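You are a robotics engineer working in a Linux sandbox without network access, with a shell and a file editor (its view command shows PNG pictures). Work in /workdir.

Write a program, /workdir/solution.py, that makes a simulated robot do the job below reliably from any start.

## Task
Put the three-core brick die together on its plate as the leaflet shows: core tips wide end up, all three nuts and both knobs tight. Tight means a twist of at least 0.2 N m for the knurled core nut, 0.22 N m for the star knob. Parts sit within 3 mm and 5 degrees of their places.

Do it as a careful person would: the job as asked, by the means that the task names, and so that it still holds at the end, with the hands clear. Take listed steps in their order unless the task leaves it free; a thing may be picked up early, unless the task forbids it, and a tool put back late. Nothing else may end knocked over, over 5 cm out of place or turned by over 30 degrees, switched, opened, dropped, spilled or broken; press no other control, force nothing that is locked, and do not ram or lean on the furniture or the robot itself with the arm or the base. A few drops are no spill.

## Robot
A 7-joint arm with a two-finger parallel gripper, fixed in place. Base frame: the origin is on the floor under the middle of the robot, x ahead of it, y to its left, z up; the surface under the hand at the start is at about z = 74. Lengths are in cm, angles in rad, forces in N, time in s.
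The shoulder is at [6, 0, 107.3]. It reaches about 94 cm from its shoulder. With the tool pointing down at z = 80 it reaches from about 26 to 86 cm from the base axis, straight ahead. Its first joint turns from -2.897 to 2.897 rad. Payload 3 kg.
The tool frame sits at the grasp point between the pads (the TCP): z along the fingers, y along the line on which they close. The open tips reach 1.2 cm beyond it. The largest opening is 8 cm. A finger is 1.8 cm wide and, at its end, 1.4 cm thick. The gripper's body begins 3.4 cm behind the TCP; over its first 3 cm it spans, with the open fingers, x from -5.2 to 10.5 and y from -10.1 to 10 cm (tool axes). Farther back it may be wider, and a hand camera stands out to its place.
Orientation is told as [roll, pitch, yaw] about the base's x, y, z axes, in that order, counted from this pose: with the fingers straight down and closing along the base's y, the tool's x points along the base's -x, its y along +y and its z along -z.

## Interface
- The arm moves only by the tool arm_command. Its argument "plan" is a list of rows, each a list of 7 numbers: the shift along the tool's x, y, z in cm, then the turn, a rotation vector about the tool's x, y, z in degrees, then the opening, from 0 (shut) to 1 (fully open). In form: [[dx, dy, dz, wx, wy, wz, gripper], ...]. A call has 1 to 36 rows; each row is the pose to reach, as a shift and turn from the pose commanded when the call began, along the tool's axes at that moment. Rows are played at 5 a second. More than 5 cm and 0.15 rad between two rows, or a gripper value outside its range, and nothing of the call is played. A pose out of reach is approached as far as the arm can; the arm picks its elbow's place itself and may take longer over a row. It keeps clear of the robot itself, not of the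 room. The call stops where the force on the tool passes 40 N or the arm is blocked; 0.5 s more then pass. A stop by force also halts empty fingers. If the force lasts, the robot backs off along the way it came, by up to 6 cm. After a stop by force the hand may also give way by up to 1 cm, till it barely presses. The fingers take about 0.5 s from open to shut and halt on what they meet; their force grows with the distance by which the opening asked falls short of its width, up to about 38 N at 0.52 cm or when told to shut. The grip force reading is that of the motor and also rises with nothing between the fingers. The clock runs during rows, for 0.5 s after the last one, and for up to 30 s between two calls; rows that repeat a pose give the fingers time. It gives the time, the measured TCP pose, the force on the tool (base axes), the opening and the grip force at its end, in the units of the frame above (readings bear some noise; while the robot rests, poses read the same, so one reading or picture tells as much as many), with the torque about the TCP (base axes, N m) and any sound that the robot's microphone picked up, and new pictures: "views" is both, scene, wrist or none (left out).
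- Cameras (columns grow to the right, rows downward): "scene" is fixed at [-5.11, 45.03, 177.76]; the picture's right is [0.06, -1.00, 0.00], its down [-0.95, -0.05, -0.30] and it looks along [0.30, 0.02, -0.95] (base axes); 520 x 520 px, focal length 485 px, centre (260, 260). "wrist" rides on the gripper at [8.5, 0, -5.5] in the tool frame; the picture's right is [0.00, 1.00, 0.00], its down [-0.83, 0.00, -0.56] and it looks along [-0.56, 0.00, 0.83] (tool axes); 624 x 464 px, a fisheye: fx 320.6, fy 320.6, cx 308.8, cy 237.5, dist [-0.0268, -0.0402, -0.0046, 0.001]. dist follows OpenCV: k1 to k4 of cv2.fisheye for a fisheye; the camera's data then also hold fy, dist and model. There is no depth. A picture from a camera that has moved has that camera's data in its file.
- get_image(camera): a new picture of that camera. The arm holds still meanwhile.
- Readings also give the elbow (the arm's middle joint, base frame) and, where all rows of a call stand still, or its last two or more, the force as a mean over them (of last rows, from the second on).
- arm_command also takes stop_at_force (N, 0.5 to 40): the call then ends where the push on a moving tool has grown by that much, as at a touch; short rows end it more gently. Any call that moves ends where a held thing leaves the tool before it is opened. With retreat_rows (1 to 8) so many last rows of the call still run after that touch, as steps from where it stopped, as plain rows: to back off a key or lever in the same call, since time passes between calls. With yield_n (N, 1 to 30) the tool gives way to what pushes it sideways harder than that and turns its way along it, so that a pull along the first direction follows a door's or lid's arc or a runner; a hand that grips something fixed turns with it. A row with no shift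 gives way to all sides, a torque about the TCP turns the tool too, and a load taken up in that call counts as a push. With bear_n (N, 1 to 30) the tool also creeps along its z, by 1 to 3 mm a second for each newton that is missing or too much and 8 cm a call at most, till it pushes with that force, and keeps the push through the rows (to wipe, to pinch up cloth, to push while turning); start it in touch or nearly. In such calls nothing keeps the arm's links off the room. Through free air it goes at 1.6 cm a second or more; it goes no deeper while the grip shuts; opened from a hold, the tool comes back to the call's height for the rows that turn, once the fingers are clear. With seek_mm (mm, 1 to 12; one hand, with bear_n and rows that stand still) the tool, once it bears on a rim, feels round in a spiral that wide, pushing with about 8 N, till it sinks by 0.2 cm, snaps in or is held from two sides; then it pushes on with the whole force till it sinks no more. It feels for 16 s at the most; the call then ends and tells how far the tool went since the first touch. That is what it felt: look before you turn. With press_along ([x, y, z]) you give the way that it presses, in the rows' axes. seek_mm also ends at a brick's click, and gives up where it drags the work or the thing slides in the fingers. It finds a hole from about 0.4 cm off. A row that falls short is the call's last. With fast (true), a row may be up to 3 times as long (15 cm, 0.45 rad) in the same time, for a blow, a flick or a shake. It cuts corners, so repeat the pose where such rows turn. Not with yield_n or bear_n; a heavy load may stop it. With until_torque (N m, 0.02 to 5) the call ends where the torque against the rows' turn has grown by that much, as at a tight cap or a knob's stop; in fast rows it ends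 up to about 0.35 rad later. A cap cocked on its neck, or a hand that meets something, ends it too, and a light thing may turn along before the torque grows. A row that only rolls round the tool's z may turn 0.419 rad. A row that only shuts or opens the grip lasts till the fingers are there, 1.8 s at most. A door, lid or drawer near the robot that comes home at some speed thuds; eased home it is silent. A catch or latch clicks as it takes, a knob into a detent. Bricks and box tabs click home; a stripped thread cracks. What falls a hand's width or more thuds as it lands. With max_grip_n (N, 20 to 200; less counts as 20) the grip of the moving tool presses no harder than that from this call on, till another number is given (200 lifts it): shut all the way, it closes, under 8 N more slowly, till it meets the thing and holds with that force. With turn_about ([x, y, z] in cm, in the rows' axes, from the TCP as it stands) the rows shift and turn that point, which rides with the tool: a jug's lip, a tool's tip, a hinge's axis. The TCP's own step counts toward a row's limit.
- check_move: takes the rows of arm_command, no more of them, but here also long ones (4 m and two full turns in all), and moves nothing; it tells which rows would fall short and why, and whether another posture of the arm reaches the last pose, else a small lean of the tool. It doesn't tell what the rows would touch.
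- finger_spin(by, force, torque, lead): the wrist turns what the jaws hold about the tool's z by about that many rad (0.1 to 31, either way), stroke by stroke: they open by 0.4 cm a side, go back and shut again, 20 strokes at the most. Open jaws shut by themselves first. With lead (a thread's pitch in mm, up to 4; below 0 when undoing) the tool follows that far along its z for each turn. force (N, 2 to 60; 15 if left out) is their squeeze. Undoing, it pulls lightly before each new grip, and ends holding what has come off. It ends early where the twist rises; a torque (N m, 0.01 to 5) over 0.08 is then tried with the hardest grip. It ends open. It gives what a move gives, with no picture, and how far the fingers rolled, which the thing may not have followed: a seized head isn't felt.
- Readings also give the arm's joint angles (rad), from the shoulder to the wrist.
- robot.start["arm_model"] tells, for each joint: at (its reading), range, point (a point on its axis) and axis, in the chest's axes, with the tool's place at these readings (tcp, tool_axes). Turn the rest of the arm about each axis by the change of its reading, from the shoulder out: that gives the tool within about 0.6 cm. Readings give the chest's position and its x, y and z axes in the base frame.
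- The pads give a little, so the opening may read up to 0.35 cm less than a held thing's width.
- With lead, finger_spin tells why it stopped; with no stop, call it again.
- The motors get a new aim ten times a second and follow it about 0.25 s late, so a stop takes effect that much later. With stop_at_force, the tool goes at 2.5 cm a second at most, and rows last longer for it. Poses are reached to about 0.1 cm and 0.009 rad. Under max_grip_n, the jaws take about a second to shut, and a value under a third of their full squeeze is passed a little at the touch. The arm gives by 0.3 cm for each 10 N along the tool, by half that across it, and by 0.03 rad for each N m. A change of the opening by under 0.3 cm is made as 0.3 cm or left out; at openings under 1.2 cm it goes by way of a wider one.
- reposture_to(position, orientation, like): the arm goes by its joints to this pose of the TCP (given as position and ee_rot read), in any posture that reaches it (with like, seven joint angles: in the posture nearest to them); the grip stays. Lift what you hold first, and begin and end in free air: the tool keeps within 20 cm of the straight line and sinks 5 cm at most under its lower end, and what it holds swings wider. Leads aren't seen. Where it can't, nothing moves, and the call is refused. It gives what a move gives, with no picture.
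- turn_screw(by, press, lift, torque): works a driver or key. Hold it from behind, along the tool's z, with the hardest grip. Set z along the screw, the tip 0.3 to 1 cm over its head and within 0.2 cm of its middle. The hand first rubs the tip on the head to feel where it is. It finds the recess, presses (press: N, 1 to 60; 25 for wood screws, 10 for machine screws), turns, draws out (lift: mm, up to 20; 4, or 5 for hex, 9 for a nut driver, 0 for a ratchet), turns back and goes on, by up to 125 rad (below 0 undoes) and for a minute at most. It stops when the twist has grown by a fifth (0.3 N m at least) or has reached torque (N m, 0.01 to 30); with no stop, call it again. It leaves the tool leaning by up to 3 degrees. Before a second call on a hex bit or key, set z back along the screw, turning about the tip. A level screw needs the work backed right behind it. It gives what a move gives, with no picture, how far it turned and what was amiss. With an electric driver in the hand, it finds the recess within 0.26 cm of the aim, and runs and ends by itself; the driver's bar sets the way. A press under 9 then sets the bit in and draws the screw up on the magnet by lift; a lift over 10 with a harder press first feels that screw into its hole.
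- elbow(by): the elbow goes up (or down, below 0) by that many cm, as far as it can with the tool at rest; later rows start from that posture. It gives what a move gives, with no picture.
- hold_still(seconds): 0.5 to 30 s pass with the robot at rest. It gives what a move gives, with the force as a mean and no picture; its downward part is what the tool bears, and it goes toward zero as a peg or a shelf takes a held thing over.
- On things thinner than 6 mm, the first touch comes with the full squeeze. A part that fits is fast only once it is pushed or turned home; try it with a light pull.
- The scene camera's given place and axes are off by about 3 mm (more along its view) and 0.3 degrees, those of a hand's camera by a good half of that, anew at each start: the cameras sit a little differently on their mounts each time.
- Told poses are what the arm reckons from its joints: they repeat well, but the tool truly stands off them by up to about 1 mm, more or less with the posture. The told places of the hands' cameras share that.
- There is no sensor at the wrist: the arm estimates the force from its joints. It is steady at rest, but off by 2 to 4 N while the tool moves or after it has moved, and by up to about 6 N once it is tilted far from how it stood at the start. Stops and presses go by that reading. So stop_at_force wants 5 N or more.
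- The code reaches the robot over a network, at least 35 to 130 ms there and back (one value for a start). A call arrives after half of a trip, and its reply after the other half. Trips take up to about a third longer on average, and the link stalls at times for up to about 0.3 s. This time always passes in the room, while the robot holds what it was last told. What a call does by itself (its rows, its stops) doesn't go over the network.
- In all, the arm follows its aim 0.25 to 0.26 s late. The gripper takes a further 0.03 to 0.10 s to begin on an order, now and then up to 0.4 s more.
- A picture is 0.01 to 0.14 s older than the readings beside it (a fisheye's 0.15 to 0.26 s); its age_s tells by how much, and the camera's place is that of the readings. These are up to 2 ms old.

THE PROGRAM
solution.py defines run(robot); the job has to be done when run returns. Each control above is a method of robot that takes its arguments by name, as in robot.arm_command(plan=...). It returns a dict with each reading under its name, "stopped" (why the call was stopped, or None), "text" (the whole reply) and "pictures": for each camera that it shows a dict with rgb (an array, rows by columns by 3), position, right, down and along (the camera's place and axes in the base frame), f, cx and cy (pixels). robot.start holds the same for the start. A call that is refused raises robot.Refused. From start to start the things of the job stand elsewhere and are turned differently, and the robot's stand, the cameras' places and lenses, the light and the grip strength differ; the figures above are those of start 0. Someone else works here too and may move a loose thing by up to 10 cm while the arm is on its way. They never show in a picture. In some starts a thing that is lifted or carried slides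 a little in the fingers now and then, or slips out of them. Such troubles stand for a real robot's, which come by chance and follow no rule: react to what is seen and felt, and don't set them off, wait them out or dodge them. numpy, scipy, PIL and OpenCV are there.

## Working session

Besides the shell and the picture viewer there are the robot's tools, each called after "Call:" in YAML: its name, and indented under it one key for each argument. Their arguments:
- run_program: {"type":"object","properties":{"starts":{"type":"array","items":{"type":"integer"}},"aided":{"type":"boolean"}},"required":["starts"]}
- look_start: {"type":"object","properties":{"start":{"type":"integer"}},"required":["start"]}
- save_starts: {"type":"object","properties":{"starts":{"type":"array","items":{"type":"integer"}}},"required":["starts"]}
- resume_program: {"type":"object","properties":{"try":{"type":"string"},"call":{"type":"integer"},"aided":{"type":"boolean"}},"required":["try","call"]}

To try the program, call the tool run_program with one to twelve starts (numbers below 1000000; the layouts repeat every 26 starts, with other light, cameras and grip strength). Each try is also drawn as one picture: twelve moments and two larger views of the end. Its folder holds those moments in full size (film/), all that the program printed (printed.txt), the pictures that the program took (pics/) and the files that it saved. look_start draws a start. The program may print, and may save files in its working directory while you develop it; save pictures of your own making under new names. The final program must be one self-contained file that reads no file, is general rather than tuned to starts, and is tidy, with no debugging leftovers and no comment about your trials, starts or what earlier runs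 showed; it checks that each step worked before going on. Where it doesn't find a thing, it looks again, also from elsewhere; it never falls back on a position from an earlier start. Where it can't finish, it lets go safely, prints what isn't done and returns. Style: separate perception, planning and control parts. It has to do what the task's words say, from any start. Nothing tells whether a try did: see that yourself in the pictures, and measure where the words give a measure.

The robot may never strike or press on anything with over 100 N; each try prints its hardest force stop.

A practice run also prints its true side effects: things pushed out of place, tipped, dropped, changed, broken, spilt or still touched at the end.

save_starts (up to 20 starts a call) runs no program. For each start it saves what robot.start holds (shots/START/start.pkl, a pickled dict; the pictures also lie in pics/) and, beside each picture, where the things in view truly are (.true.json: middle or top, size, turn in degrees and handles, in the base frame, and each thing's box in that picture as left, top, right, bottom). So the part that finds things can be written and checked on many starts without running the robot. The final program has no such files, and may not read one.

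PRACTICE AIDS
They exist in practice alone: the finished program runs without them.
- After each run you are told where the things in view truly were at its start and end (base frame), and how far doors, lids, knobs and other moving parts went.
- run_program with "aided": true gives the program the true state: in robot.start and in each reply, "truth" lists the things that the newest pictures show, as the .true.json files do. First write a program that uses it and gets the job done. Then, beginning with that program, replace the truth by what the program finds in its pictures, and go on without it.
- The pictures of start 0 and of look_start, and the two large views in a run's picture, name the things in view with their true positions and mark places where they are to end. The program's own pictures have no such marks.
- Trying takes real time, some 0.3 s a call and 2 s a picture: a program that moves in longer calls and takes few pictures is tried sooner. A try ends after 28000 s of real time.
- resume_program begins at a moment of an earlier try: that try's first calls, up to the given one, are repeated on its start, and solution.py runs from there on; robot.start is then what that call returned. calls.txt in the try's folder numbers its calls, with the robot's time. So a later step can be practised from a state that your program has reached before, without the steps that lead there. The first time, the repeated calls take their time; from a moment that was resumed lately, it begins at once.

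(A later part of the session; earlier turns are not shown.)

```bash
cd /workdir && cat src/25_kit.py | sed -n '82,200p'; cat src/30_vision.py
```

```text
# =============================================================================
# Perception: pictures and edge fitting
# =============================================================================

CAMERA_MOUNT = pose((8.505, 0.0, -5.375), turn((0, -0.5978, 0)) @ turn((0, 0, math.pi / 2)))
FISHEYE_LIMIT = 1.0


class View:
    """A picture with its camera; for the wrist camera also the tool that carries it."""

    def __init__(self, picture, opening=None, mount_error=None):
        self.rgb = picture["rgb"]
        self.focal = np.array([picture["f"], picture.get("fy", picture["f"])])
        self.centre = np.array([picture["cx"], picture["cy"]])
        self.dist = picture.get("dist")
        axes = np.array([picture["right"], picture["down"], picture["along"]], float).T
        self.told = pose(picture["position"], Rotation.from_matrix(axes).as_matrix())
        self.tool = None if opening is None else self.told @ inverse(CAMERA_MOUNT)
        self.hand = [] if opening is None else [(hand_shape(opening), self.tool)]
        self.image = cv2.GaussianBlur(self.rgb.astype(np.float32), (0, 0), 0.6)
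        self.correct(np.zeros(6) if mount_error is None else mount_error)

    def correct(self, mount_error):
        self.pose = self.told @ from_twist(mount_error)
        self.eye = self.pose[:3, 3]

    def _stretch(self, angle):
        square = angle * angle
        k = self.dist
        return 1 + square * (k[0] + square * (k[1] + square * (k[2] + square * k[3])))

    def project(self, points):
        local = (np.asarray(points, float) - self.eye) @ self.pose[:3, :3]
        if self.dist is None:
            scale = 1 / np.maximum(local[..., 2], 1e-3)
        else:
            radius = np.hypot(local[..., 0], local[..., 1]) + 1e-9
            angle = np.arctan2(radius, local[..., 2]).clip(max=1.3)
            scale = angle * self._stretch(angle) / radius
        return local[..., :2] * scale[..., None] * self.focal + self.centre

    def rays(self, pixels):
        plane = (np.asarray(pixels, float) - self.centre) / self.focal
        radius = np.linalg.norm(plane, axis=-1, keepdims=True) + 1e-9
        if self.dist is None:
            angle = np.arctan(radius)
        else:
            angle = radius
            for _ in range(12):
                angle = (radius / self._stretch(angle)).clip(max=1.3)
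        local = np.concatenate([plane / radius * np.sin(angle), np.cos(angle)], axis=-1)
        return local @ self.pose[:3, :3].T

    def in_frame(self, pixels, border=4):
        size = np.array(self.rgb.shape[1::-1])
        inside = ((pixels > border) & (pixels < size - 1 - border)).all(axis=-1)
        if self.dist is not None:
            radius = np.linalg.norm(pixels - self.centre, axis=-1)
            inside &= radius < FISHEYE_LIMIT * self._stretch(FISHEYE_LIMIT) * self.focal[0] - border
        return inside

    def sees(self, points, others=(), margin=0.1):
        """Which points are in the picture and behind neither the hand nor the other things."""
        seen = self.in_frame(self.project(points))
        for shape, place in [*self.hand, *others]:
            back = inverse(place)
            seen[seen] = ~shape.hides(apply(back, self.eye), apply(back, points[seen]), margin)
        return seen

    def on_level(self, pixels, z):
        """Where the rays of these pixels come down to the height z."""
        rays = self.rays(pixels)
        return self.eye + rays * (z - self.eye[2]) / rays[..., 2:].clip(max=-0.05)

    def clear_pixels(self, others, floor):
        """A mask of the pixels that show the floor level, not the hand or one of the others."""
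        rows, columns = self.rgb.shape[:2]
        pixels = np.stack(np.meshgrid(np.arange(1.5, columns, 4), np.arange(1.5, rows, 4)), axis=-1)
        seen = self.sees(self.on_level(pixels.reshape(-1, 2), floor), others, margin=0.0)
        return cv2.resize(seen.reshape(pixels.shape[:2]).astype(np.float32), (columns, rows)) > 0.5

    def sample(self, pixels, image=None):
        pixels = np.asarray(pixels, np.float32)
        rows = pixels.reshape(-1, pixels.shape[-2], 2)
        image = self.image if image is None else image
        values = cv2.remap(image, rows, None, cv2.INTER_LINEAR, borderMode=cv2.BORDER_REPLICATE)
        return values.reshape(pixels.shape[:-1] + image.shape[2:])


@dataclass
class Edges:
    """Model edge points in one view, with the picture's edges that were found beside them."""
    view: View
    local: np.ndarray
    pixels: np.ndarray
    normals: np.ndarray
    offsets: np.ndarray = None
    strength: np.ndarray = None

    def misses(self, place):
        """The distances in pixels to the found edges, and their slopes by the points' shifts."""
        world = apply(place, self.local)
        pixels = self.view.project(world)
        slopes = [((self.view.project(world + 0.01 * axis) - pixels) * self.normals).sum(1) / 0.01
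                  for axis in np.eye(3)]
        return ((pixels - self.pixels) * self.normals).sum(1) - self.offsets, np.array(slopes).T


def visible_edges(view, shape, place, others=()):
    eye = apply(inverse(place), view.eye)
    local, tangents = shape.edges_from(eye)
    world = apply(place, local)
    pixels = view.project(world)
    along = (view.project(apply(place, local + 0.01 * tangents)) - pixels) / 0.01
    scale = view.focal[0] / np.linalg.norm(world - view.eye, axis=1)
    keep = (np.linalg.norm(along, axis=1) > 0.25 * scale) & ~shape.hides(eye, local, -0.02)
    keep[keep] = view.sees(world[keep], others)
    along = unit(along[keep])
    return Edges(view, local[keep], pixels[keep], np.c_[-along[:, 1], along[:, 0]])


def match_edges(view, shape, place, others, reach):
    """Looks across each visible model edge for the nearest clear step in colour."""
    edges = visible_edges(view, shape, place, others)
    if not len(edges.local):
        edges.offsets = edges.strength = np.zeros(0)
        return edges
    steps = np.arange(-reach - 1.5, reach + 1.75, 0.5)
    across = edges.pixels[:, None] + steps[:, None] * edges.normals[:, None]
    along = edges.normals[:, None, ::-1] * (1, -1)
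    profile = sum(view.sample(across + k * along) for k in (-1, 0, 1)) / 3
    slope = np.linalg.norm(profile[:, 2:] - profile[:, :-2], axis=2)
    before, here, after = slope[:, :-2], slope[:, 1:-1], slope[:, 2:]
    contrast = here / (profile[:, 2:-2].mean(axis=2) + 40)
    closeness = np.exp(-0.5 * (steps[2:-2] / (0.7 * reach)) ** 2)
    merit = np.sqrt(contrast.clip(max=0.4)) * closeness * ((here >= before) & (here > after))
    pick = np.arange(len(merit)), merit.argmax(axis=1)
    curve = (2 * here - before - after)[pick].clip(1e-6)
    edges.offsets = steps[2:-2][pick[1]] + (0.25 * (after - before)[pick] / curve).clip(-0.25, 0.25)
    edges.strength = ((contrast[pick] - 0.03) / 0.07).clip(0, 1) * (merit[pick] > 0)
    return edges


def robust_weights(edges, misses, reach):
    return edges.strength / (1 + (misses / (0.25 * reach)) ** 2) ** 2


def by_twist(slopes, points, frame):
    """Turns slopes by point shifts into slopes by a twist of frame that carries the points."""
    return np.c_[slopes @ frame[:3, :3], np.cross(points - frame[:3, 3], slopes) @ frame[:3, :3]]


@dataclass
class Fit:
    """A fitted pose, the share of its visible edges that was found, and its uncertainty."""
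    pose: np.ndarray
    support: float
    count: int
    spread: np.ndarray
    edges: list


def fit_pose(views, shape, start, freedom, others=(), reaches=(8, 5, 3, 2, 2), frame=None):
    """Fits a pose to the views. freedom says how far it may go along and about each axis."""
    frame = start if frame is None else frame
    inner = inverse(frame) @ start
    prior = np.diag(1 / np.maximum(freedom, 1e-5) ** 2)
    twist = np.zeros(6)
    for reach in reaches:
        place = frame @ from_twist(twist) @ inner
        matches = [match_edges(view, shape, place, others, reach) for view in views]
        for _ in range(3):
            moved = frame @ from_twist(twist)
            normal, pull = prior.copy(), -prior @ twist
            for edges in matches:
                misses, slopes = edges.misses(moved @ inner)
                rows = by_twist(slopes, apply(moved @ inner, edges.local), moved)
                weighted = rows.T * robust_weights(edges, misses, reach)
                normal += weighted @ rows
                pull -= weighted @ misses
            twist += np.linalg.solve(normal, pull)
    place = frame @ from_twist(twist) @ inner
    matches = [match_edges(view, shape, place, others, 2) for view in views]
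    found = np.concatenate([edges.strength * (np.abs(edges.offsets) < 1.0) for edges in matches])
    support = float(found.mean()) if len(found) else 0.0
    return Fit(place, support, len(found), np.sqrt(np.diag(np.linalg.inv(normal))), matches)


def calibrate_mount(views, shape, place, others=()):
    """Finds how the wrist camera sits on its mount from views of one thing at several headings."""
    freedom = np.array([2, 2, 0.05, 0.001, 0.001, 0.1, 0.2, 0.2, 0.2, 0.004, 0.004, 0.004])
    prior = np.diag(10 / freedom ** 2)
    state = np.zeros(12)
    for reach in (8, 6, 4, 3, 2, 2):
        current = place @ from_twist(state[:6])
        matches = [match_edges(view, shape, current, others, reach) for view in views]
        for _ in range(3):
            current = place @ from_twist(state[:6])
            normal, pull = prior.copy(), -prior @ state
            for edges in matches:
                misses, slopes = edges.misses(current)
                world = apply(current, edges.local)
                rows = np.c_[by_twist(slopes, world, current),
                             -by_twist(slopes, world, edges.view.pose)]
                weighted = rows.T * robust_weights(edges, misses, reach)
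                normal += weighted @ rows
                pull -= weighted @ misses
            state += np.linalg.solve(normal, pull)
            for view in views:
                view.correct(state[6:])
    return state[6:], place @ from_twist(state[:6])
```

```bash
cd /workdir && cat src/35_search.py src/40_bench.py
```

```text
# =============================================================================
# Perception: finding things
# =============================================================================

UNKNOWN = np.float32(0.3)
LEAST_SCORE, DOUBTFUL_SCORE, SURE_SCORE = 0.36, 0.48, 0.55


class Thing:
    """A part, the plate or the leaflet at a pose, with the score of the evidence for it.

    A lodged part is on the die, where its colour does not tell it from what is behind.
    """

    def __init__(self, kind, place, score=0.0):
        if kind.reversible and place[2, 2] < -0.5:
            place = place @ pose(2 * kind.middle, turn(ON_HEAD))
        self.kind, self.pose, self.score, self.lodged = kind, place, score, False

    @property
    def place(self):
        return apply(self.pose, self.kind.middle)

    @property
    def model(self):
        return self.kind.shape, self.pose

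    @property
    def rest(self):
        return self.kind.rests[self.kind.angles_to_rests(self.pose[2, :3]).argmin()]

    @property
    def footing(self):
        """The level frame on the table under the thing's middle, from which its rest is counted."""
        rest = self.rest
        axis = 2 if rest.lying else 0
        yaw = azimuth(self.pose[:3, axis]) - azimuth(rest.pose[:3, axis])
        return flat_pose(*self.place[:2], TABLE_Z, yaw)


def ramp(values, zero, one):
    return ((values - zero) / (one - zero)).clip(0, 1).astype(np.float32)


def colour_maps(view):
    """How well each pixel fits each colour of the kit, judged against the wooden table."""
    logs = np.log(view.image + 4)
    warm, red = logs[..., 0] - logs[..., 2], logs[..., 0] - logs[..., 1]
    wood = (warm > 0.2) & (warm < 1.0) & (red > 0.06) & (red < 0.45) & (logs[..., 0] > 3.5)
    if wood.any():
        warm, red = warm - np.median(warm[wood]), red - np.median(red[wood])
    light = logs.mean(axis=2)
    around = cv2.medianBlur(view.image.mean(axis=2).astype(np.uint8), 31)
    relative = light - np.log(around + 4.0)
    yellow = warm - 2.2 * red
    grey = ramp(warm, -0.15, -0.33) * ramp(warm, -1.0, -0.8) * ramp(red, 0.1, 0.0)
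    glare = ramp(view.image.max(axis=2), 200, 230) * ramp(red, -0.05, -0.12)
    return {
        "wood": (np.abs(warm) < 0.17) & (np.abs(red) < 0.08) & wood,
        "grey": np.maximum(grey * ramp(yellow, 0.35, 0.2), glare),
        "black": np.maximum(grey * ramp(relative, 0.5, 0.2), ramp(relative, -0.2, -0.5)),
        "blue": ramp(warm, -0.7, -0.95),
        "red": ramp(red, 0.15, 0.3) * ramp(yellow, 0.0, -0.15),
        "brass": np.maximum.reduce([ramp(yellow, 0.1, 0.25) * ramp(red, 0.2, 0.1),
                                    ramp(warm, 0.35, 0.55) * ramp(yellow, -0.2, 0.0), 0.8 * glare]),
    }


def table_outline(view):
    """Points round the largest stretch of bare table that the view shows near the camera."""
    wood = cv2.medianBlur(colour_maps(view)["wood"].astype(np.uint8), 7)
    contours, _ = cv2.findContours(cv2.erode(wood, np.ones((7, 7))), cv2.RETR_EXTERNAL, cv2.CHAIN_APPROX_NONE)
    if not contours:
        return []
    points = view.on_level(max(contours, key=cv2.contourArea)[::5, 0], TABLE_Z)
    return [point[:2] for point in points if distance(point, view.eye) < view.eye[2] - TABLE_Z]


def probes(rest):
    """Points on a thing's top, and groups of points just outside it."""
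    length, width = rest.size[:2] / 2
    if rest.kind is PLATE:
        xs, ys = np.linspace(-1, 1, 9), np.linspace(-1, 1, 5)

        def frame(x, y):
            return [[(x * t, s * y) for t in xs] for s in (-1, 1)] + \
                   [[(s * x, y * t) for t in ys] for s in (-1, 1)]

        inside = sum(frame(16.0, 8.1) + frame(13.6, 6.8), [])
        return np.array(inside), [np.array(group) for group in frame(18, 10) + frame(11.2, 4.4)]
    if rest.kind is LEAFLET:
        rows = [np.array([(x, y) for x in np.linspace(1 - length, length - 1, 11)])
                for y in (-0.8, 0.5, 1.5)]
        ends = [np.array([(s * (length + d), 0.5) for d in (0.8, 2)]) for s in (-1, 1)]
        return np.vstack(rows[1:]), rows[:1] + ends
    if rest.kind.round:
        circle = np.array([heading(k * math.pi / 6)[:2] for k in range(12)])
        inner, outer = min(length, width), math.hypot(length, width * rest.lying)
        inside = np.vstack([circle * (inner - 0.3), circle[::2] * (inner / 2 + 0.1)])
        return inside, np.split(circle * (outer + 0.45), 4)
    xs = np.linspace(0.4 - length, length - 0.4, 9)
    inside = np.array([(x, s * max(width - 0.4, 0.2)) for x in xs for s in (-1, 1)])
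    sides = [np.array([(x, s * (width + 0.6)) for x in xs]) for s in (-1, 1)]
    ends = [np.array([(s * (length + d), 0) for d in (0.6, 1.0)]) for s in (-1, 1)]
    return inside, sides + ends


def colour_peaks(view, likeness, rest, centre, radius, limit):
    """The places and headings at which a thing's outline best matches the colours."""
    kind = rest.kind
    step = 0.2 if kind.round else 0.35 if kind in PARTS else 0.6
    inside, outside = probes(rest)
    pad = int((math.hypot(*rest.size[:2]) / 2 + 2) / step)
    half = int(radius / step)
    axis = np.arange(-half - pad, half + pad + 1) * step
    xs, ys = np.meshgrid(centre[0] + axis, centre[1] + axis, indexing="ij")

    def plane(share):
        pixels = view.project(np.stack([xs, ys, np.full_like(xs, TABLE_Z + share * rest.size[2])], axis=-1))
        values = np.where(view.in_frame(pixels), view.sample(pixels, likeness), UNKNOWN)
        return cv2.GaussianBlur(values, (0, 0), 0.5)

    def at(values, point, spin):
        i, j = np.round(spin @ point / step).astype(int) + pad
        return values[i:i + 2 * half + 1, j:j + 2 * half + 1]

    top, bottom = map(plane, (0.6, 0.3) if kind.round and rest.lying else (1, 0))
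    body, beside = 0.75 * top + 0.25 * bottom, np.minimum(top, bottom)
    best = np.full((2 * half + 1,) * 2, -1, np.float32)
    yaws = np.zeros_like(best)
    for yaw in [0] if kind.round else np.arange(0, kind.period, 1.6 * step / max(rest.size)):
        spin = turn((0, 0, yaw))[:2, :2]
        groups = [sum(at(beside, p, spin) for p in group) / len(group) for group in outside]
        score = sum(at(body, p, spin) for p in inside) / len(inside)
        score -= 0.7 * sum(groups) / len(groups) + 0.3 * np.maximum.reduce(groups)
        yaws[score > best] = yaw
        best = np.maximum(best, score)
    window = np.ones((int(1.2 / step) | 1,) * 2, np.uint8)
    peaks = np.argwhere(((best >= cv2.dilate(best, window)) & (best > 0.3))[1:-1, 1:-1]) + 1
    things = []
    for i, j in sorted(map(tuple, peaks), key=lambda peak: -best[peak])[:20 * limit]:
        footing = flat_pose(xs[i + pad, j + pad], ys[i + pad, j + pad], TABLE_Z, yaws[i, j])
        thing = Thing(kind, footing @ rest.pose)
        if len(things) < limit and not any(overlap(thing, other) for other in things):
            things.append(thing)
    return things


def overlap(first, second):
    """Whether the middle of either thing lies within the other, unless it is on top of it."""
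    if distance(first.place, second.place) > max(first.kind.size + second.kind.size) \
            or abs(first.place[2] - second.place[2]) > (first.rest.size[2] + second.rest.size[2]) / 2 - 0.4:
        return False
    return any((np.abs(apply(inverse(a.footing), b.place)) < a.rest.size / 2 + 0.3)[:2].all()
               for a, b in ((first, second), (second, first)))


def best_fit(view, thing, moves, freedom, others, reaches):
    """The best of the fits that begin at the thing moved by each twist, in a level frame at its middle."""
    frame = pose(thing.place, thing.footing[:3, :3])
    fits = [fit_pose([view], thing.kind.shape, frame @ from_twist(move) @ inverse(frame) @ thing.pose,
                     np.array(freedom), others, reaches, frame @ from_twist(move)) for move in moves]
    return max(fits, key=lambda fit: fit.support)


def refine(view, thing, others, slack):
    """Fits a thing that lies on the table, trying the shifts and turns that its colours leave open."""
    kind, rest = thing.kind, thing.rest
    scale = view.focal[0] / np.linalg.norm(thing.place - view.eye)
    reach = float(np.clip(0.8 * slack * scale, 2, 10))
    reaches = (reach, max(2, 0.6 * reach), max(2, 0.35 * reach), 2)
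    freedom = [slack, slack, *((0.3, 0.005, 0.005) if kind is PLATE else (0.03, 0, 0)), 0.2 * bool(rest.period)]
    if slack < 0.5:
        return best_fit(view, thing, [np.zeros(6)], freedom, others, reaches)
    yaws = np.arange(0, rest.period - 0.01, 0.35 if kind.round else math.pi) if rest.period else [0]
    sideways = [0] if kind.round and rest.period else [0, -slack, slack]
    fit = best_fit(view, thing, [(0, y, 0, 0, 0, yaw) for y in sideways for yaw in yaws], freedom, others, reaches)
    if 0.3 < fit.support < 0.9:
        lengthways = [-1, 1] if kind.round or kind is PLATE else [-3.6, -2.4, -1.2, 1.2, 2.4, 3.6]
        moves = [(x * slack, 0, 0, 0, 0, 0) for x in lengthways]
        other = best_fit(view, Thing(kind, fit.pose), moves, freedom, others, reaches)
        fit = other if other.support > fit.support + 0.02 else fit
    return fit


def refine_propped(view, fit, kind, others):
    """Fits anew a part that may lie on or against other things, raised and tilted."""
    freedom, reaches = (0.6, 0.6, 0.6, 0.2, 0.2 if kind.round else 0.08, 0.2), (12, 8, 5, 3, 2, 2)
    thing = Thing(kind, fit.pose)
    sight = apply(inverse(thing.footing), view.eye)
    tilts = [(0, 0), (0.4, 0), (-0.4, 0)] + ([(0, 0.4), (0, -0.4)] if kind.round else [])
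    moves = [(*(sight * lift / sight[2]), *tilt, 0) for lift in (0.3, 1.1, 2.2, 3.0) for tilt in tilts]
    if not kind.round:
        moves += [(*(sight * lift / sight[2]), 0, side * 2 * lift / kind.size[0], 0)
                  for lift in (0.6, 1.1, 1.6) for side in (-1, 1)]
    propped = best_fit(view, thing, moves, freedom, others, reaches)
    moves = [(x, 0, 0, 0, 0, 0) for x in ((0,) if kind.round else (0, -1, 1, -2, 2))]
    propped = best_fit(view, Thing(kind, propped.pose), moves, freedom, others, reaches[1:])
    lowest = apply(propped.pose, kind.corners)[:, 2].min() - TABLE_Z
    return propped if -0.25 < lowest < 3.5 and propped.support > max(0.55, fit.support + 0.12) else fit


def outline_contrast(fit, shape, likeness, clear):
    """By how much better the colours match just inside a fitted outline than just outside it."""
    edges, back = fit.edges[0], inverse(fit.pose)
    view = edges.view
    scale = view.focal[0] / np.linalg.norm(apply(fit.pose, edges.local) - view.eye, axis=1)
    step = (0.25 * scale).clip(1.8)[:, None] * edges.normals
    pixels = np.vstack([edges.pixels + step, edges.pixels - step])
    inside = shape.hides(apply(back, view.eye), apply(back, view.eye + 300 * view.rays(pixels)), 0.0)
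    values, weights = view.sample(pixels, likeness), view.sample(pixels, clear.astype(np.float32))
    within, without = (((values * weights)[side].sum() + 2 * UNKNOWN) / (weights[side].sum() + 2)
                       for side in (inside, ~inside))
    return float(within - without)


def detect(view, kinds, centre, radius, others=(), known=(), fallen=()):
    """The things of these kinds within radius of centre, best first; known ones get a bonus.

    Things of the kinds in fallen may lie in any way, all others stand upright on the table.
    """
    colours, clear = colour_maps(view), view.clear_pixels(others, TABLE_Z)
    guesses = [(thing, 0.3, 0.1) for thing in known if distance(thing.place, centre) < radius]
    for kind in kinds:
        likeness = np.where(clear, colours[kind.colour], UNKNOWN)
        for rest in kind.rests if kind in fallen else [kind.upright]:
            peaks = colour_peaks(view, likeness, rest, centre, radius, 8)
            guesses += [(thing, 0.6, -0.03 * bool(rest.regrips)) for thing in peaks]

    def scored(kind, fit, bonus):
        if fit.count < 15:
            return Thing(kind, fit.pose)
        contrast = outline_contrast(fit, kind.shape, colours[kind.colour], clear)
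        seen = share_seen(view, Thing(kind, fit.pose), others)
        return Thing(kind, fit.pose, fit.support * min(1.0, 1.25 * contrast) * min(1.0, 2 * seen) ** 2 + bonus)

    fits = [(thing.kind, refine(view, thing, others, slack), bonus) for thing, slack, bonus in guesses]
    found = [scored(*fit) for fit in fits]
    for thing, (kind, fit, bonus) in zip(list(found), fits):
        rivals = [other for other in found if other.score > 0.72 and other.kind.colour == kind.colour]
        if kind in fallen and thing.score > 0.15 and not any(overlap(thing, rival) for rival in rivals):
            found.append(scored(kind, refine_propped(view, fit, kind, others), bonus - 0.05))
    kept = []
    for thing in sorted(found, key=lambda thing: -thing.score):
        if thing.score > LEAST_SCORE and not any(overlap(thing, other) for other in kept):
            kept.append(thing)
    return kept


def detect_leaflet(view, plate):
    """The leaflet's foot behind the plate, or None."""
    clear = view.clear_pixels([plate.model], TABLE_Z)
    likeness = np.where(clear, colour_maps(view)["grey"], UNKNOWN)
    peaks = colour_peaks(view, likeness, LEAFLET.upright, apply(plate.pose, (0, 22, 0)), 15, 5)
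    facing = [peak for peak in peaks if peak.pose[:3, 1] @ plate.pose[:3, 1] > 0.8]
    return facing[0] if facing else None


def block_surface(low, high, step):
    axes = [np.linspace(a, b, 2 + int((b - a) / step)) for a, b in zip(low, high)]
    points = np.array(np.meshgrid(*axes)).reshape(3, -1).T
    return points[((points == low) | (points == high)).any(axis=1)]


@lru_cache(maxsize=None)
def part_points(kind):
    if kind.round:
        return kind.corners
    return np.vstack([block_surface(hull.min(axis=0), hull.max(axis=0), 0.8) for hull in kind.shape.hulls])


def share_seen(view, thing, others):
    return view.sees(apply(thing.pose, part_points(thing.kind)), others).mean()


def fit_in_hand(view, kind, in_hand):
    """How a held part sits in the jaws: as believed, unless the picture shows that it has slid."""
    spins = [flat_pose(0, 0, 0, yaw) for yaw in ((0, -0.35, 0.35) if kind is KNOB else (0,))]
    swivel = 0.2 if kind is KNOB else 0.03 if kind is BRIDGE else 0.0 if kind.round else 0.003

    def best(slides, freedom, reaches):
        starts = [view.tool @ from_twist((x, 0, z, 0, pitch, 0)) @ in_hand @ spin
                  for x, z, pitch in slides for spin in spins]
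        fits = [fit_pose([view], kind.shape, start, np.array([*freedom, swivel]), (), reaches, view.tool)
                for start in starts]
        return max(fits, key=lambda fit: fit.support)

    fit = best([(0, 0, 0)], (0.02, 0.03, 0.02, 0.005, 0.005), (4, 3, 2, 2))
    note('      in hand', kind.name, 'firm %.2f' % fit.support, tw(inverse(view.tool) @ fit.pose @ inverse(in_hand)))  #dev
    for slides in (product([0], (0, 0.3, 0.6), (0, -0.08, 0.08)),
                   product((-1.2, -0.6, 0, 0.6, 1.2), (0, 0.4, 0.8), (0, -0.2, 0.2))):
        loose = best(slides, (0.15, 0.03, 0.3, 0.01, 0.05), (8, 5, 3, 2, 2))
        if loose.support > fit.support + 0.1: note('      SLID %.2f>%.2f' % (fit.support, loose.support), tw(inverse(view.tool) @ loose.pose @ inverse(in_hand)))  #dev
        fit = loose if loose.support > fit.support + 0.1 else fit
        if fit.support > (0.6 if kind.round else 0.8):
            break
    return fit


def fit_on_seat(view, kind, home, guide, others):
    """The best fit of a part at the pose home, or else caught higher up on the guides there."""
    freedom = np.array([0.08, 0.08, 0.3, 0.005, 0.005, 0.2 if kind is KNOB else 0.003])
    spins = (0, -0.35, 0.35) if kind is KNOB else (0,)

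    def best(starts):
        fits = [fit_pose([view], kind.shape, home @ start @ flat_pose(0, 0, 0, spin), freedom, others)
                for start in starts for spin in spins]
        return max(fits, key=lambda fit: fit.support * (fit.count >= 15))

    fit = best([np.eye(4)])
    if fit.support > 0.7:
        return fit
    slants = (0,) if kind.round else (0, -1, 1)
    caught = best([from_twist((0, 0, z, 0, 2 * slant * z / kind.size[0], 0))
                   for z in np.arange(0.4, guide, 0.4) for slant in slants])
    return caught if caught.support > fit.support + 0.15 else fit


def fit_on_die(view, kind, below, others):
    """A part that has dropped over the level pose below and has stayed on top of the die, or None."""
    freedom = np.array([0.6, 0.6, 0.5, 0.15, 0.15 if kind.round else 0.08, 0.15 * bool(kind.period)])
    levels = PLATE_HEIGHT + np.array([0, DOWEL_HEIGHT, 3, 4])
    shifts, yaws = np.arange(-2, 2.1, 1), (0,) if kind.round else (0, -0.2, 0.2)

    def fits(starts, reaches):
        found = [fit_pose([view], kind.shape, start, freedom, others, reaches) for start in starts]
        found = [fit for fit in found if share_seen(view, Thing(kind, fit.pose), others) > 0.6]
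        return sorted(found, key=lambda fit: -fit.support)

    rough = fits([below @ flat_pose(*start) for start in product(shifts, shifts, levels, yaws)], (10, 5))
    best = fits([fit.pose for fit in rough[:8]], (6, 4, 3, 2, 2))
    note('      on die', [(round(fit.support, 2), fit.count, tw(inverse(below) @ fit.pose)) for fit in best[:3]])  #dev
    if best and best[0].support > 0.62 and best[0].pose[2, 3] > TABLE_Z + 1.5:
        return Thing(kind, best[0].pose, 1.0)
    return None


# =============================================================================
# Planning: the leaflet's steps and what stands on the bench
# =============================================================================

NUT_THREAD, KNOB_THREAD = 0.76, 0.8


@dataclass(eq=False)
class Seat:
    """A part's place on the plate.

    On its way down the part passes guides that reach guide above the seat, and keeps
    aside by dodge until it is past the post. It comes to a stop thread above the
    seat, and is screwed home from there.
    """
    kind: Kind
    pose: np.ndarray
    guide: float
    thread: float = 0.0
    dodge: tuple = (0.0, 0.0, 0.0)


def leaflet_steps():
    z = PLATE_HEIGHT - NOTCH_DEPTH
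    rod_top, stud_top = z + ROD_TOP, PLATE_HEIGHT + STUD_HEIGHT
    seats = [Seat(BRIDGE, flat_pose(0, 0, z), NOTCH_DEPTH)]
    z += BRIDGE.size[2]
    for kind, thread in ((SLEEVE, 0), (TIP, 0), (NUT, NUT_THREAD)):
        seats += [Seat(kind, flat_pose(x, 0, z), rod_top - z, thread) for x in (-CORE_PITCH, 0, CORE_PITCH)]
        z += kind.size[2]
    z, sides = PLATE_HEIGHT, (-1, 1)
    seats += [Seat(SHORT_LINER, flat_pose(s * LINER_X, t * WALL_Y, z), STUD_HEIGHT, dodge=(0.2 * s, 0, 0))
              for t in sides for s in sides]
    seats += [Seat(LONG_LINER, flat_pose(s * WALL_X, 0, z, math.pi / 2), CORNER_PIN_HEIGHT) for s in sides]
    z += LONG_LINER.size[2]
    seats += [Seat(CLAMP, flat_pose(0, t * WALL_Y, z), stud_top - z) for t in sides]
    z += CLAMP.size[2]
    seats += [Seat(KNOB, flat_pose(0, t * WALL_Y, z), stud_top - z, KNOB_THREAD) for t in sides]
    return seats


class Bench:
    """The plate with the seats that are filled, the leaflet, and the loose parts last seen.

    Parts of the kinds in fallen may lie in any of their rests; failures holds the
    tool poses that did not work out in the present step.
    """

    def __init__(self, plate, leaflet):
        self.plate, self.leaflet = plate, leaflet
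        self.open_seats, self.filled_seats = leaflet_steps(), []
        self.loose, self.fallen, self.failures = [], set(), []
        self.table = apply(plate.pose, PLATE.corners)[:, :2]

    def fill(self, seat):
        self.open_seats.remove(seat)
        self.filled_seats.append(seat)
        self.failures = []

    def lodge(self, part):
        """Takes note of a loose part on the die, in place of whatever else was made of it."""
        part.lodged = True
        self.loose = [part] + [thing for thing in self.loose
                               if thing.kind is not part.kind or distance(thing.place, part.place) > 2]

    def assembly(self):
        """The plate and all that is mounted on it, as one shape."""
        shape = Shape()
        shape.add_shape(PLATE.shape, np.eye(4))
        for seat in self.filled_seats:
            shape.add_shape(seat.kind.shape, seat.pose)
        return shape

    def fixtures(self):
        return [(self.assembly(), self.plate.pose), self.leaflet.model]

    def models(self, without=None):
        return self.fixtures() + [thing.model for thing in self.loose if thing is not without]

    def wanted(self, kind):
        return sum(seat.kind is kind for seat in self.open_seats)

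    def of_kind(self, kind):
        return [thing for thing in self.loose if thing.kind is kind]

    def candidates(self):
        """The loose parts for the next seat; one that is on its guides already rules out all others."""
        seat = self.open_seats[0]
        things, place = self.of_kind(seat.kind), apply(self.plate.pose, seat.pose[:3, 3])
        return [thing for thing in things if distance(thing.place, place) < 0.6] or things

    def sure_of(self, kind):
        return sum(thing.score > SURE_SCORE for thing in self.of_kind(kind))

    def nearest(self, kind, place, within):
        near = [thing for thing in self.of_kind(kind) if distance(thing.place, place) < within]
        return min(near, key=lambda thing: distance(thing.place, place), default=None)

    def tallest_loose(self):
        """The height that a part may have which has been moved without being seen."""
        return max([seat.kind.size[2] for seat in self.open_seats], default=0)

    def failures_like(self, tool):
        return sum(np.abs(tool - failure)[:2].max() < 0.4 for failure in self.failures)

    def is_mounted(self, thing):
        return any(np.linalg.norm(thing.place - apply(self.plate.pose @ seat.pose, seat.kind.middle)) < 0.8
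                   for seat in self.filled_seats if seat.kind is thing.kind)

    def over_plate(self, place, margin=0.0):
        return (np.abs(apply(inverse(self.plate.pose), place)) < np.divide(PLATE.size, 2) + margin)[:2].all()

    def depth_on_table(self, place):
        """How far a place is inside the edge of as much of the table as has been seen."""
        return cv2.pointPolygonTest(self.table, (float(place[0]), float(place[1])), True)

    def on_open_table(self, thing):
        """Whether a thing is outside the plate and well inside the table's edge."""
        ends = apply(thing.footing, [(side * thing.rest.size[0] / 2, 0, 0) for side in (-1, 1)])
        return min(map(self.depth_on_table, ends)) > (6 if thing.kind.round else 2) and not overlap(thing, self.plate)

    def update(self, view, centre, radius):
        """Replaces what was known about the parts around centre by what the view shows."""
        fixtures = self.fixtures() + [thing.model for thing in self.loose if thing.lodged]
        found = detect(view, list(filter(self.wanted, PARTS)), centre, radius, fixtures, self.loose, self.fallen)
        self.table = cv2.convexHull(np.array([*self.table, *table_outline(view)], np.float32))[:, 0]
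        found = [new for new in found if new.score > 0.7 or self.depth_on_table(new.place) > -3]
        unseen = [old for old in self.loose if old.lodged or distance(old.place, centre) > radius - 1
                  or share_seen(view, old, self.models(without=old)) < 0.5]
        found = [new for new in found if new.score > 0.65 and share_seen(view, new, fixtures) > 0.5
                 or not any(overlap(new, old) for old in unseen)]
        self.loose = found + [old for old in unseen if not any(overlap(new, old) for new in found)]
```

```bash
cd /workdir && cat src/45_plan.py
```

```text
# =============================================================================
# Planning: reach, clearance, grips and routes
# =============================================================================

SHOULDER = np.array([6.0, 0.0, 107.3])
SHORTEST_SPAN, LONGEST_SPAN = 21.9, 71.9
WRIST_LENGTH, WRIST_OFFSET = 20.7, 8.8
FOOT_RADIUS, NEAREST_REACH = 16.5, 31.0
HAND_ENDS = np.array([(10.6, 0, -4.7), (10.6, 0, -9), (0, 10.1, -3.4), (0, -10.1, -3.4)])
WRIST_RANGE = (-1.75, 3.3)
FULL_OPENING = 8.0
HEADROOM, FINGER_CLEARANCE = 1.2, 0.35
LOOK_HEIGHT = 7.0
ROW_TURN = 0.13
PUSH_GAP = 0.5


def bearing(place):
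    return azimuth(place - SHOULDER)


def wrist_turn(tool):
    """The hand's yaw counted from the arm's own direction."""
    middle = sum(WRIST_RANGE) / 2
    return middle + wrap(hand_angles(tool)[0] - bearing(tool[:3, 3]) - middle)


def arm_span(tool):
    """The distance from the shoulder to the wrist."""
    axis = tool[:3, 2]
    inward = SHOULDER - (tool[:3, 3] - WRIST_LENGTH * axis)
    return np.linalg.norm(inward - WRIST_OFFSET * unit(inward - (inward @ axis) * axis))


def too_near(tool):
    """Whether the elbow cannot fold far enough for this pose, or the hand would meet the arm's foot."""
    nearest = min(distance(end, SHOULDER) for end in apply(tool, HAND_ENDS))
    return arm_span(tool) < SHORTEST_SPAN or nearest < FOOT_RADIUS


def not_too_near(tool):
    while too_near(tool):
        tool = shifted(tool, 0.2 * heading(bearing(tool[:3, 3])))
    return tool


def not_too_far(tool):
    while arm_span(tool) > LONGEST_SPAN - 1:
        tool = shifted(tool, -0.2 * heading(bearing(tool[:3, 3])))
    return tool


def spare_reach(tool):
    """By how much the arm could still stretch at this pose; negative where it is out of reach."""
    place, axis = tool[:3, 3], tool[:3, 2]
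    radius, outward = distance(place, SHOULDER), axis @ heading(bearing(place))
    if not WRIST_RANGE[0] < wrist_turn(tool) < WRIST_RANGE[1] or outward > radius / 110:
        return -1.0
    return -1.0 if too_near(raised(tool, 1.5)) else LONGEST_SPAN - arm_span(tool)


def within_reach(place, farthest):
    """The nearest place that is neither too close to the arm's foot nor beyond farthest."""
    radius = np.clip(distance(place, SHOULDER), NEAREST_REACH, farthest)
    return np.r_[(SHOULDER + radius * heading(bearing(place)))[:2], place[2]]


class Relief:
    """The height of whatever stands on the table, each thing grown sideways by a margin."""
    CELL, HALF = 0.2, 110.0

    def __init__(self, models, margin, floor=TABLE_Z):
        side = int(2 * self.HALF / self.CELL)
        self.heights = np.full((side, side), floor, np.float32)
        hulls = [apply(place, hull) for shape, place in models for hull in shape.hulls]
        for hull in sorted(hulls, key=lambda hull: hull[:, 2].max()):
            cv2.fillConvexPoly(self.heights, cv2.convexHull(self.cells(hull)), max(floor, hull[:, 2].max()))
        disc = cv2.getStructuringElement(cv2.MORPH_ELLIPSE, (2 * round(margin / self.CELL) + 1,) * 2)
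        self.heights = cv2.dilate(self.heights, disc)

    def cells(self, points):
        cells = np.round((points[:, :2] + self.HALF) / self.CELL)
        return cells.clip(0, len(self.heights) - 1).astype(np.int32)

    def clearance(self, points):
        columns, rows = self.cells(points).T
        return float((points[:, 2] - self.heights[rows, columns]).min())


HAND_BODY = np.vstack([block_surface(low, high, step) for low, high, step in (
    ((-1.9, -10.1, -5.4), (1.9, 10.1, -3.4), 0.7), ((-3.0, -10.4, -11), (3.0, 10.4, -5.4), 1.5),
    ((-5.3, -1.9, -9), (0, 1.9, -4.5), 0.7), ((0, -2, -9), (7.5, 2, -5.3), 0.7),
    ((7.5, -2, -9), (10.6, 2, -4.7), 0.7), ((-6, -6, -26), (6, 6, -11), 3.0))])


@lru_cache(maxsize=32)
def hand_points(opening):
    return np.vstack([HAND_BODY] + [block_surface(*block, 0.5) for block in finger_blocks(opening)])


LEANS = np.arange(-80, 126) / 100
UPS_IN_TOOL = np.c_[np.sin(LEANS), 0 * LEANS, -np.cos(LEANS)]
HAND_DEPTHS = -(hand_points(0) @ UPS_IN_TOOL.T).min(axis=0)


@dataclass
class Landing:
    """How to put a held part down: the hand's lean and height, and the regrips to get it upright."""
    lean: float
    height: float
    regrips: int
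    cost: float


@dataclass
class Grip:
    """A way to take a part, which then has to be put down and taken again regrips times."""
    thing: Thing
    tool: np.ndarray
    opening: float
    width: float
    regrips: int
    cost: float


@dataclass
class Push:
    """A way to bring a part to the pose outcome with the finger tips, which go from tool to end."""
    thing: Thing
    tool: np.ndarray
    opening: float
    end: np.ndarray
    outcome: np.ndarray


def settle_in_jaws(kind, in_hand):
    """How a part lies once the jaws have shut on it: square to the pads and midway between them."""
    across = np.abs(in_hand[1, :3]).argmax()
    if across < 2 and (kind.round or kind is BRIDGE):
        axis, keep = in_hand[:3, 2], (1, 0, 1)
    else:
        axis, keep = in_hand[:3, across], (0, 1, 0)
    normal = np.cross(axis, unit(axis * keep))
    settled = pose(rotation=turn(unit(normal) * math.asin(np.linalg.norm(normal)))) @ in_hand
    return shifted(settled, -apply(settled, kind.middle) * (0, 1, 0))


def plan_landing(kind, in_hand):
    """The lean of the hand that leaves a held part on the table as near to upright as may be."""
    depths = -(apply(in_hand, kind.corners) @ UPS_IN_TOOL.T).min(axis=0)
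    drops = (HAND_DEPTHS + 0.15 - depths).clip(0)
    tilts = kind.angles_to_rests(UPS_IN_TOOL @ in_hand[:3, :3])
    unsafe = (tilts > [rest.settle for rest in kind.rests]) | (drops > 0.35)[:, None]
    regrips = [rest.regrips for rest in kind.rests] + 4 * unsafe
    costs = 8 * tilts + (np.abs(LEANS) + 5 * drops)[:, None]
    i, j = np.unravel_index((costs + 20 * regrips).argmin(), costs.shape)
    return Landing(LEANS[i], depths[i] + drops[i], regrips[i, j], costs[i, j])


def jaw_lines(thing):
    """How the jaws can span a part: their direction, its width there, and the heights in it to grip at."""
    kind, rest, axes = thing.kind, thing.rest, thing.pose[:3, :3].T
    heights = (kind.grip_z,) if rest is kind.upright else kind.turn_z
    if kind is BRIDGE:
        return [(axes[0], ROD_WIDTH, heights)]
    if kind.round and not rest.lying:
        return [(heading(bearing(thing.place) + k * math.pi / 12), kind.size[0], heights) for k in range(12)]
    sideways = unit(np.cross(axes[2], (0, 0, 1))) if kind.round else axes[1]
    lines = [(sideways, kind.size[1], heights), (axes[2], kind.size[2], (kind.middle[2],))]
    return [line for line in lines if abs(line[0][2]) < (0.3 if kind.round else 0.72)]


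def grip_poses(thing):
    """Tool poses that would grip the part: with its width, their awkwardness, and if it can be mounted so."""
    kind, upright, level = thing.kind, thing.rest is thing.kind.upright, thing.pose[2, 2] > 0.999
    leans = (0, 0.15, -0.15, 0.3, -0.3, 0.45, 0.6) if upright else np.arange(-5, 13) / 10
    slides = (0,) if kind.round or kind is BRIDGE else (0, 2.5, -2.5, 4.5, -4.5)
    rolls = (0, 0.2, -0.2, 0.35, -0.35, 0.45, -0.45) if upright and kind in (SHORT_LINER, LONG_LINER) else (0,)
    for across, width, heights in jaw_lines(thing):
        for side, z, lean, roll, slide in product((-1, 1), heights, leans, rolls, slides):
            yaw = azimuth(across) + side * math.pi / 2
            tool = hand_pose(apply(thing.pose, (slide, 0, z)), yaw, lean, roll)
            direct = level and not lean and not roll and abs(slide) <= (0 if kind is CLAMP else 2.5)
            yield tool, width, 3 * abs(lean) + 8 * abs(roll) + 0.5 * abs(slide), direct


def window_poses(thing, plate_yaw):
    """Like grip_poses, but askew and off-centre: just good enough to lift a small part out of the plate."""
    corners = apply(thing.pose, thing.kind.corners)
    for skew in (0, 0.15, -0.15, 0.3, -0.3):
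        along, across = heading(plate_yaw + skew), heading(plate_yaw + skew + math.pi / 2)
        spread = (corners - thing.place) @ along
        middle = thing.place + along * (spread.min() + spread.max()) / 2 + (0, 0, 0.2 * (not thing.rest.lying))
        for side, lean, roll, aside, rise in product((-1, 1), np.arange(-4, 6) / 10, (0, 0.2, -0.2),
                                                     (0, 0.35, -0.35, 0.7, -0.7), (0.4, 0.7, 1.0)):
            tool = hand_pose(middle + aside * across + (0, 0, rise), azimuth(side * across), lean, roll)
            yield tool, np.ptp(spread), 3 * abs(lean) + 8 * abs(roll) + 4 * abs(aside) + 4 * rise, False


def shallow_poses(thing):
    """Like grip_poses, but with the finger tips only and at every slant: for a part that is hemmed in."""
    slides = (0,) if thing.kind.round else (0, 1.2, -1.2, 2.5, -2.5, 4, -4)
    for across, width, _ in jaw_lines(thing):
        for side, depth, lean, roll, slide in product((-1, 1), (0.3, -0.3), np.arange(-3, 4) * 0.15,
                                                      np.arange(-4, 5) / 10, slides):
            place = thing.place + slide * thing.pose[:3, 0] + (0, 0, thing.rest.size[2] / 2 - depth)
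            tool = hand_pose(place, azimuth(across) + side * math.pi / 2, lean, roll)
            yield tool, width, 3 * abs(lean) + 8 * abs(roll) + 0.7 * abs(slide) - 2 * depth, False


def plan_grips(bench, thing, hand_yaw, without=None, last_resort=False):
    """The grips on a part that the arm can reach and that touch nothing else, best first."""
    kind, others = thing.kind, bench.models(without=without or thing)
    snug, roomy = (Relief(others, margin, floor=0) for margin in (0.25, 0.9))
    itself = Relief([thing.model], 0.25, floor=0)
    highest_lift = 0.5 if thing.rest is kind.upright else 1.0
    poses = list(grip_poses(thing))
    if kind.round and overlap(thing, bench.plate):
        poses += window_poses(thing, yaw_of(bench.plate.pose))
    if last_resort and kind not in (BRIDGE, CLAMP):
        poses += shallow_poses(thing)
    grips = []
    for tool, width, cost, direct in poses:
        lift = max(0.0, TABLE_Z + FINGER_CLEARANCE - apply(tool, hand_points(width + 2.2))[:, 2].min())
        tool = raised(tool, lift)
        spare = spare_reach(tool)
        if spare < 0.3 or lift > highest_lift or itself.clearance(apply(tool, HAND_BODY)) < 0.3:
            continue
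        gap = next((gap for gap in (2.2, 1.0) if snug.clearance(apply(tool, hand_points(width + gap))) > 0.15), 0)
        if not gap:
            continue
        landing = None if direct else plan_landing(kind, settle_in_jaws(kind, inverse(tool) @ thing.pose))
        regrips = 0 if direct else 1 + landing.regrips
        sight = np.linspace(thing.place, apply(raised(tool, LOOK_HEIGHT), CAMERA_MOUNT[:3, 3]), 40)
        cost += 0 if direct else 6 * regrips - 3 + landing.cost + lift + 8 * (regrips > thing.rest.regrips)
        cost += 1.0 * (roomy.clearance(apply(tool, hand_points(width + gap))) < 0.6) + 0.5 * (gap < 2)
        cost += 1.5 * (snug.clearance(sight) < 0) + max(0, 1.5 - spare) + 3 * bench.failures_like(tool)
        cost += 0.15 * abs(wrist_turn(tool)) + 0.4 * abs(wrap(hand_angles(tool)[0] - hand_yaw))
        if regrips <= thing.rest.regrips + 1:
            grips.append(Grip(thing, tool, width + gap, width, regrips, cost))
    return sorted(grips, key=lambda grip: grip.cost)


def best_grip(bench, thing, hand_yaw):
    grips = plan_grips(bench, thing, hand_yaw)
    if not grips or bench.failures_like(grips[0].tool):
        grips = plan_grips(bench, thing, hand_yaw, last_resort=True)
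    return grips[0] if grips else None


def is_handy(bench, thing, without=None, spare_regrips=0):
    """Whether a part can be gripped where it lies, with no regrip just to get it somewhere else."""
    return any(grip.regrips <= thing.rest.regrips + spare_regrips for grip in plan_grips(bench, thing, 0, without))


def push_starts(thing, way, heights):
    """Tool poses a little behind a part, with their openings, from which to push it along way."""
    kind, size = thing.kind, thing.rest.size
    broadside = not kind.round and abs(way @ thing.footing[:3, 1]) > 0.5
    opening = 6.0 if broadside else 0.4 * size[0] * kind.round
    swings = np.radians((0, 180) if opening else (0, 180, 90, -90, 60, -60, 120, -120))
    for swing, height, lean in product(swings, heights, (0, 0.2, -0.2, 0.35)):
        ahead, aside = abs(math.cos(swing)), abs(math.sin(swing))
        behind = (size[1] if broadside else max(size[:2])) / 2 + PUSH_GAP + 0.9 * ahead + 1.45 * aside
        place = thing.footing[:3, 3] - behind * way + (0, 0, height + 0.8 * abs(lean))
        if lean * ahead < 0.25:
            yield hand_pose(place, azimuth(way) + swing, lean), opening


def find_push(bench, relief, thing, stroke, heights, outcome):
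    """A push by this stroke that the arm can make without touching anything else, or None."""
    shifts = np.linspace(0, 1, 2 + int(2 * np.linalg.norm(stroke)))[:, None] * stroke
    for start, opening in push_starts(thing, heading(azimuth(stroke)), heights):
        hand = apply(start, hand_points(opening))
        if all(relief.clearance(hand + shift) > 0.3 and spare_reach(shifted(start, shift)) > 0.3
               for shift in shifts) and not bench.failures_like(start):
            return Push(thing, start, opening, shifted(start, stroke), outcome)
    return None


def plan_sliding(bench, thing, spare_regrips):
    """The shortest push that brings a cramped part to where it is handy."""
    kind, part = thing.kind, apply(thing.pose, part_points(thing.kind))
    for_hand, for_part = (Relief(bench.models(without=thing), margin, floor=0) for margin in (0.25, 0))
    sides = 12 if kind.round else 4
    for length, side in product((3, 6, 10, 14), range(sides)):
        way = heading(yaw_of(thing.footing) + 2 * math.pi * side / sides)
        pushed = Thing(kind, shifted(thing.pose, length * way))
        free = all(for_part.clearance(part + step * way) > -0.1 for step in range(1, length + 1))
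        heights = (1.5, 3.2) if thing.rest.size[2] > 2.5 and side % 2 == 0 else (1.5,)
        if free and bench.on_open_table(pushed):
            push = find_push(bench, for_hand, thing, (length + PUSH_GAP) * way, heights, pushed.pose)
            if push and is_handy(bench, pushed, thing, spare_regrips):
                return push
    return None


def plan_toppling(bench, thing):
    """A rising push on the top of a bar that stands on edge, which lays it flat; to a free side if it can."""
    kind, relief = thing.kind, Relief(bench.models(without=thing), 0.25, floor=0)
    ways = [side * thing.footing[:3, 1] for side in (-1, 1)]
    flat = [shifted(thing.footing, sum(kind.size[1:]) / 2 * way) for way in ways]
    pushes = [find_push(bench, relief, thing, 2 * way + (0, 0, 1), (kind.size[1] + 0.4,), outcome)
              for way, outcome in zip(ways, flat)]
    return max(filter(None, pushes), key=lambda push: relief.clearance(apply(push.outcome, part_points(kind))),
               default=None)


def is_urgent(bench, thing):
    """Whether a part is on the die, or beside it where others of its kind would shut it in."""
    return thing.score > 0.65 and bench.over_plate(thing.place, (2, 10, 0) if thing.kind is SHORT_LINER else 0)


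def plan_handling(bench, things, hand_yaw):
    """The best grip on any of these parts, or a push where that serves better; None if there is neither."""
    on_edge = [thing for thing in things if thing.kind is CLAMP and thing.rest.lying]
    for push in filter(None, (plan_toppling(bench, thing) for thing in on_edge)):
        return push

    def cost(grip):
        thing = grip.thing
        doubt = 8 * max(0, 0.7 - thing.score) + 8 * (thing.score < DOUBTFUL_SCORE)
        return grip.cost + doubt - 20 * is_urgent(bench, thing) + 0.02 * distance(thing.place, SHOULDER)

    grip = min(filter(None, (best_grip(bench, thing, hand_yaw) for thing in things)), key=cost, default=None)
    if grip is None or grip.regrips and grip.thing.kind is CLAMP:
        for spare_regrips in (0,) if grip else (0, 1):
            pushes = list(filter(None, (plan_sliding(bench, thing, spare_regrips) for thing in things)))
            if pushes:
                return min(pushes, key=lambda push: distance(push.tool[:3, 3], push.end[:3, 3]))
    return grip


def free_places(bench, kind, in_hand, tool):
    """Tool poses that leave a held part on a free place, nearest first, each with the part as it will lie."""
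    landing = plan_landing(kind, in_hand)
    relief = Relief(bench.models(), 1.4)
    hand, part = hand_points(kind.size[1] + 2), apply(in_hand, part_points(kind))
    turns = [wrist_turn(tool) if abs(landing.lean) < 0.3 else 0, 1.5, 0, -1.2, 2.8]
    steps = np.arange(-80, 81, 2.0)
    for step in sorted(product(steps, steps), key=lambda step: math.hypot(*step)):
        place = np.r_[tool[:2, 3] + step, TABLE_Z + landing.height]
        if not NEAREST_REACH + 1 < distance(place, SHOULDER) < 77:
            continue
        for turn_of_wrist in turns:
            put = hand_pose(place, bearing(place) + turn_of_wrist, landing.lean)
            if relief.clearance(apply(put, part)) < -0.05 or relief.clearance(apply(put, hand)) < 0:
                continue
            tilted = Thing(kind, put @ in_hand)
            thing = Thing(kind, tilted.footing @ tilted.rest.pose, 1.0)
            if spare_reach(put) > 1.5 and not bench.failures_like(put) and bench.on_open_table(thing):
                yield put, thing


def plan_putting_down(bench, kind, in_hand, tool):
    """The nearest free place where a held part will be handy, or else the nearest of all."""
    places = list(islice(free_places(bench, kind, in_hand, tool), 400))
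    return next((place for place in places if is_handy(bench, place[1])), places[0] if places else None)


def plan_mounting(bench, seat, in_hand, hand_yaw):
    """The seat's pose on the plate, turned so that the hand holds the part there with ease."""
    spins = np.arange(24) * math.pi / 12 if seat.kind.round else (0, math.pi)
    away = yaw_of(bench.plate.pose) + math.pi / 2

    def cost(place):
        tool = bench.plate.pose @ place @ inverse(in_hand)
        yaw = hand_angles(tool)[0]
        return 10 * (spare_reach(tool) < 0) + abs(wrap(yaw - away)) + 0.3 * abs(wrap(yaw - hand_yaw))

    return min((seat.pose @ flat_pose(0, 0, 0, spin) for spin in spins), key=cost)


def turned_like(home, kind, held):
    """A part's pose on its seat, turned as near to the held part's as its symmetry allows."""
    yaw = yaw_of(inverse(home) @ held)
    return home @ flat_pose(0, 0, 0, yaw if kind.round else yaw - wrap(yaw, math.pi))


def way_in(seat, plate, home, in_hand):
    """Tool poses from above a seat's guides down to a little past where the part stops."""
    offsets = [np.add(seat.dodge, (0, 0, seat.guide + 0.4)), (0, 0, seat.thread - (0.25 if seat.thread else 0.1))]
    if any(seat.dodge):
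        offsets[1:1] = [np.add(seat.dodge, (0, 0, POST_HEIGHT - 0.3)), (0, 0, DOWEL_HEIGHT + 0.3)]
    return [shifted(home, plate[:3, :3] @ offset) @ inverse(in_hand) for offset in offsets]


def plan_route(start, start_turn, goal, body, relief, step):
    """Tool poses that go up, across as low as the relief allows for the body's points, and down."""
    first, last = hand_angles(start), hand_angles(goal)
    first[0] = bearing(start[:3, 3]) + start_turn
    last[0] = bearing(goal[:3, 3]) + wrist_turn(goal)
    span, swing = np.linalg.norm(goal[:3, 3] - start[:3, 3]), np.linalg.norm(last - first)
    count = math.ceil(1.4 * max(span / step, swing / ROW_TURN, 0.5))
    shares = (1 - np.cos(np.linspace(0, math.pi, count + 1))) / 2
    poses = []
    for share in shares:
        place, angles = start[:3, 3] + share * (goal[:3, 3] - start[:3, 3]), first + share * (last - first)
        between = not_too_far(hand_pose(within_reach(place, math.inf), *angles))
        poses.append(between if 0 < share < 1 else hand_pose(place, *angles))
    level = np.array([p[2, 3] for p in poses])
    needed = level + [HEADROOM - relief.clearance(apply(p, body)) for p in poses]
    needed = (needed - (span + 10 * swing) * np.abs(shares[:, None] - shares)).max(axis=1)
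    needed = np.minimum(np.maximum.accumulate(needed), np.maximum.accumulate(needed[::-1])[::-1])
    poses = [raised(p, lift) for p, lift in zip(poses, (needed - level).clip(0))]
    return [poses[0], *poses, poses[-1], goal]
```

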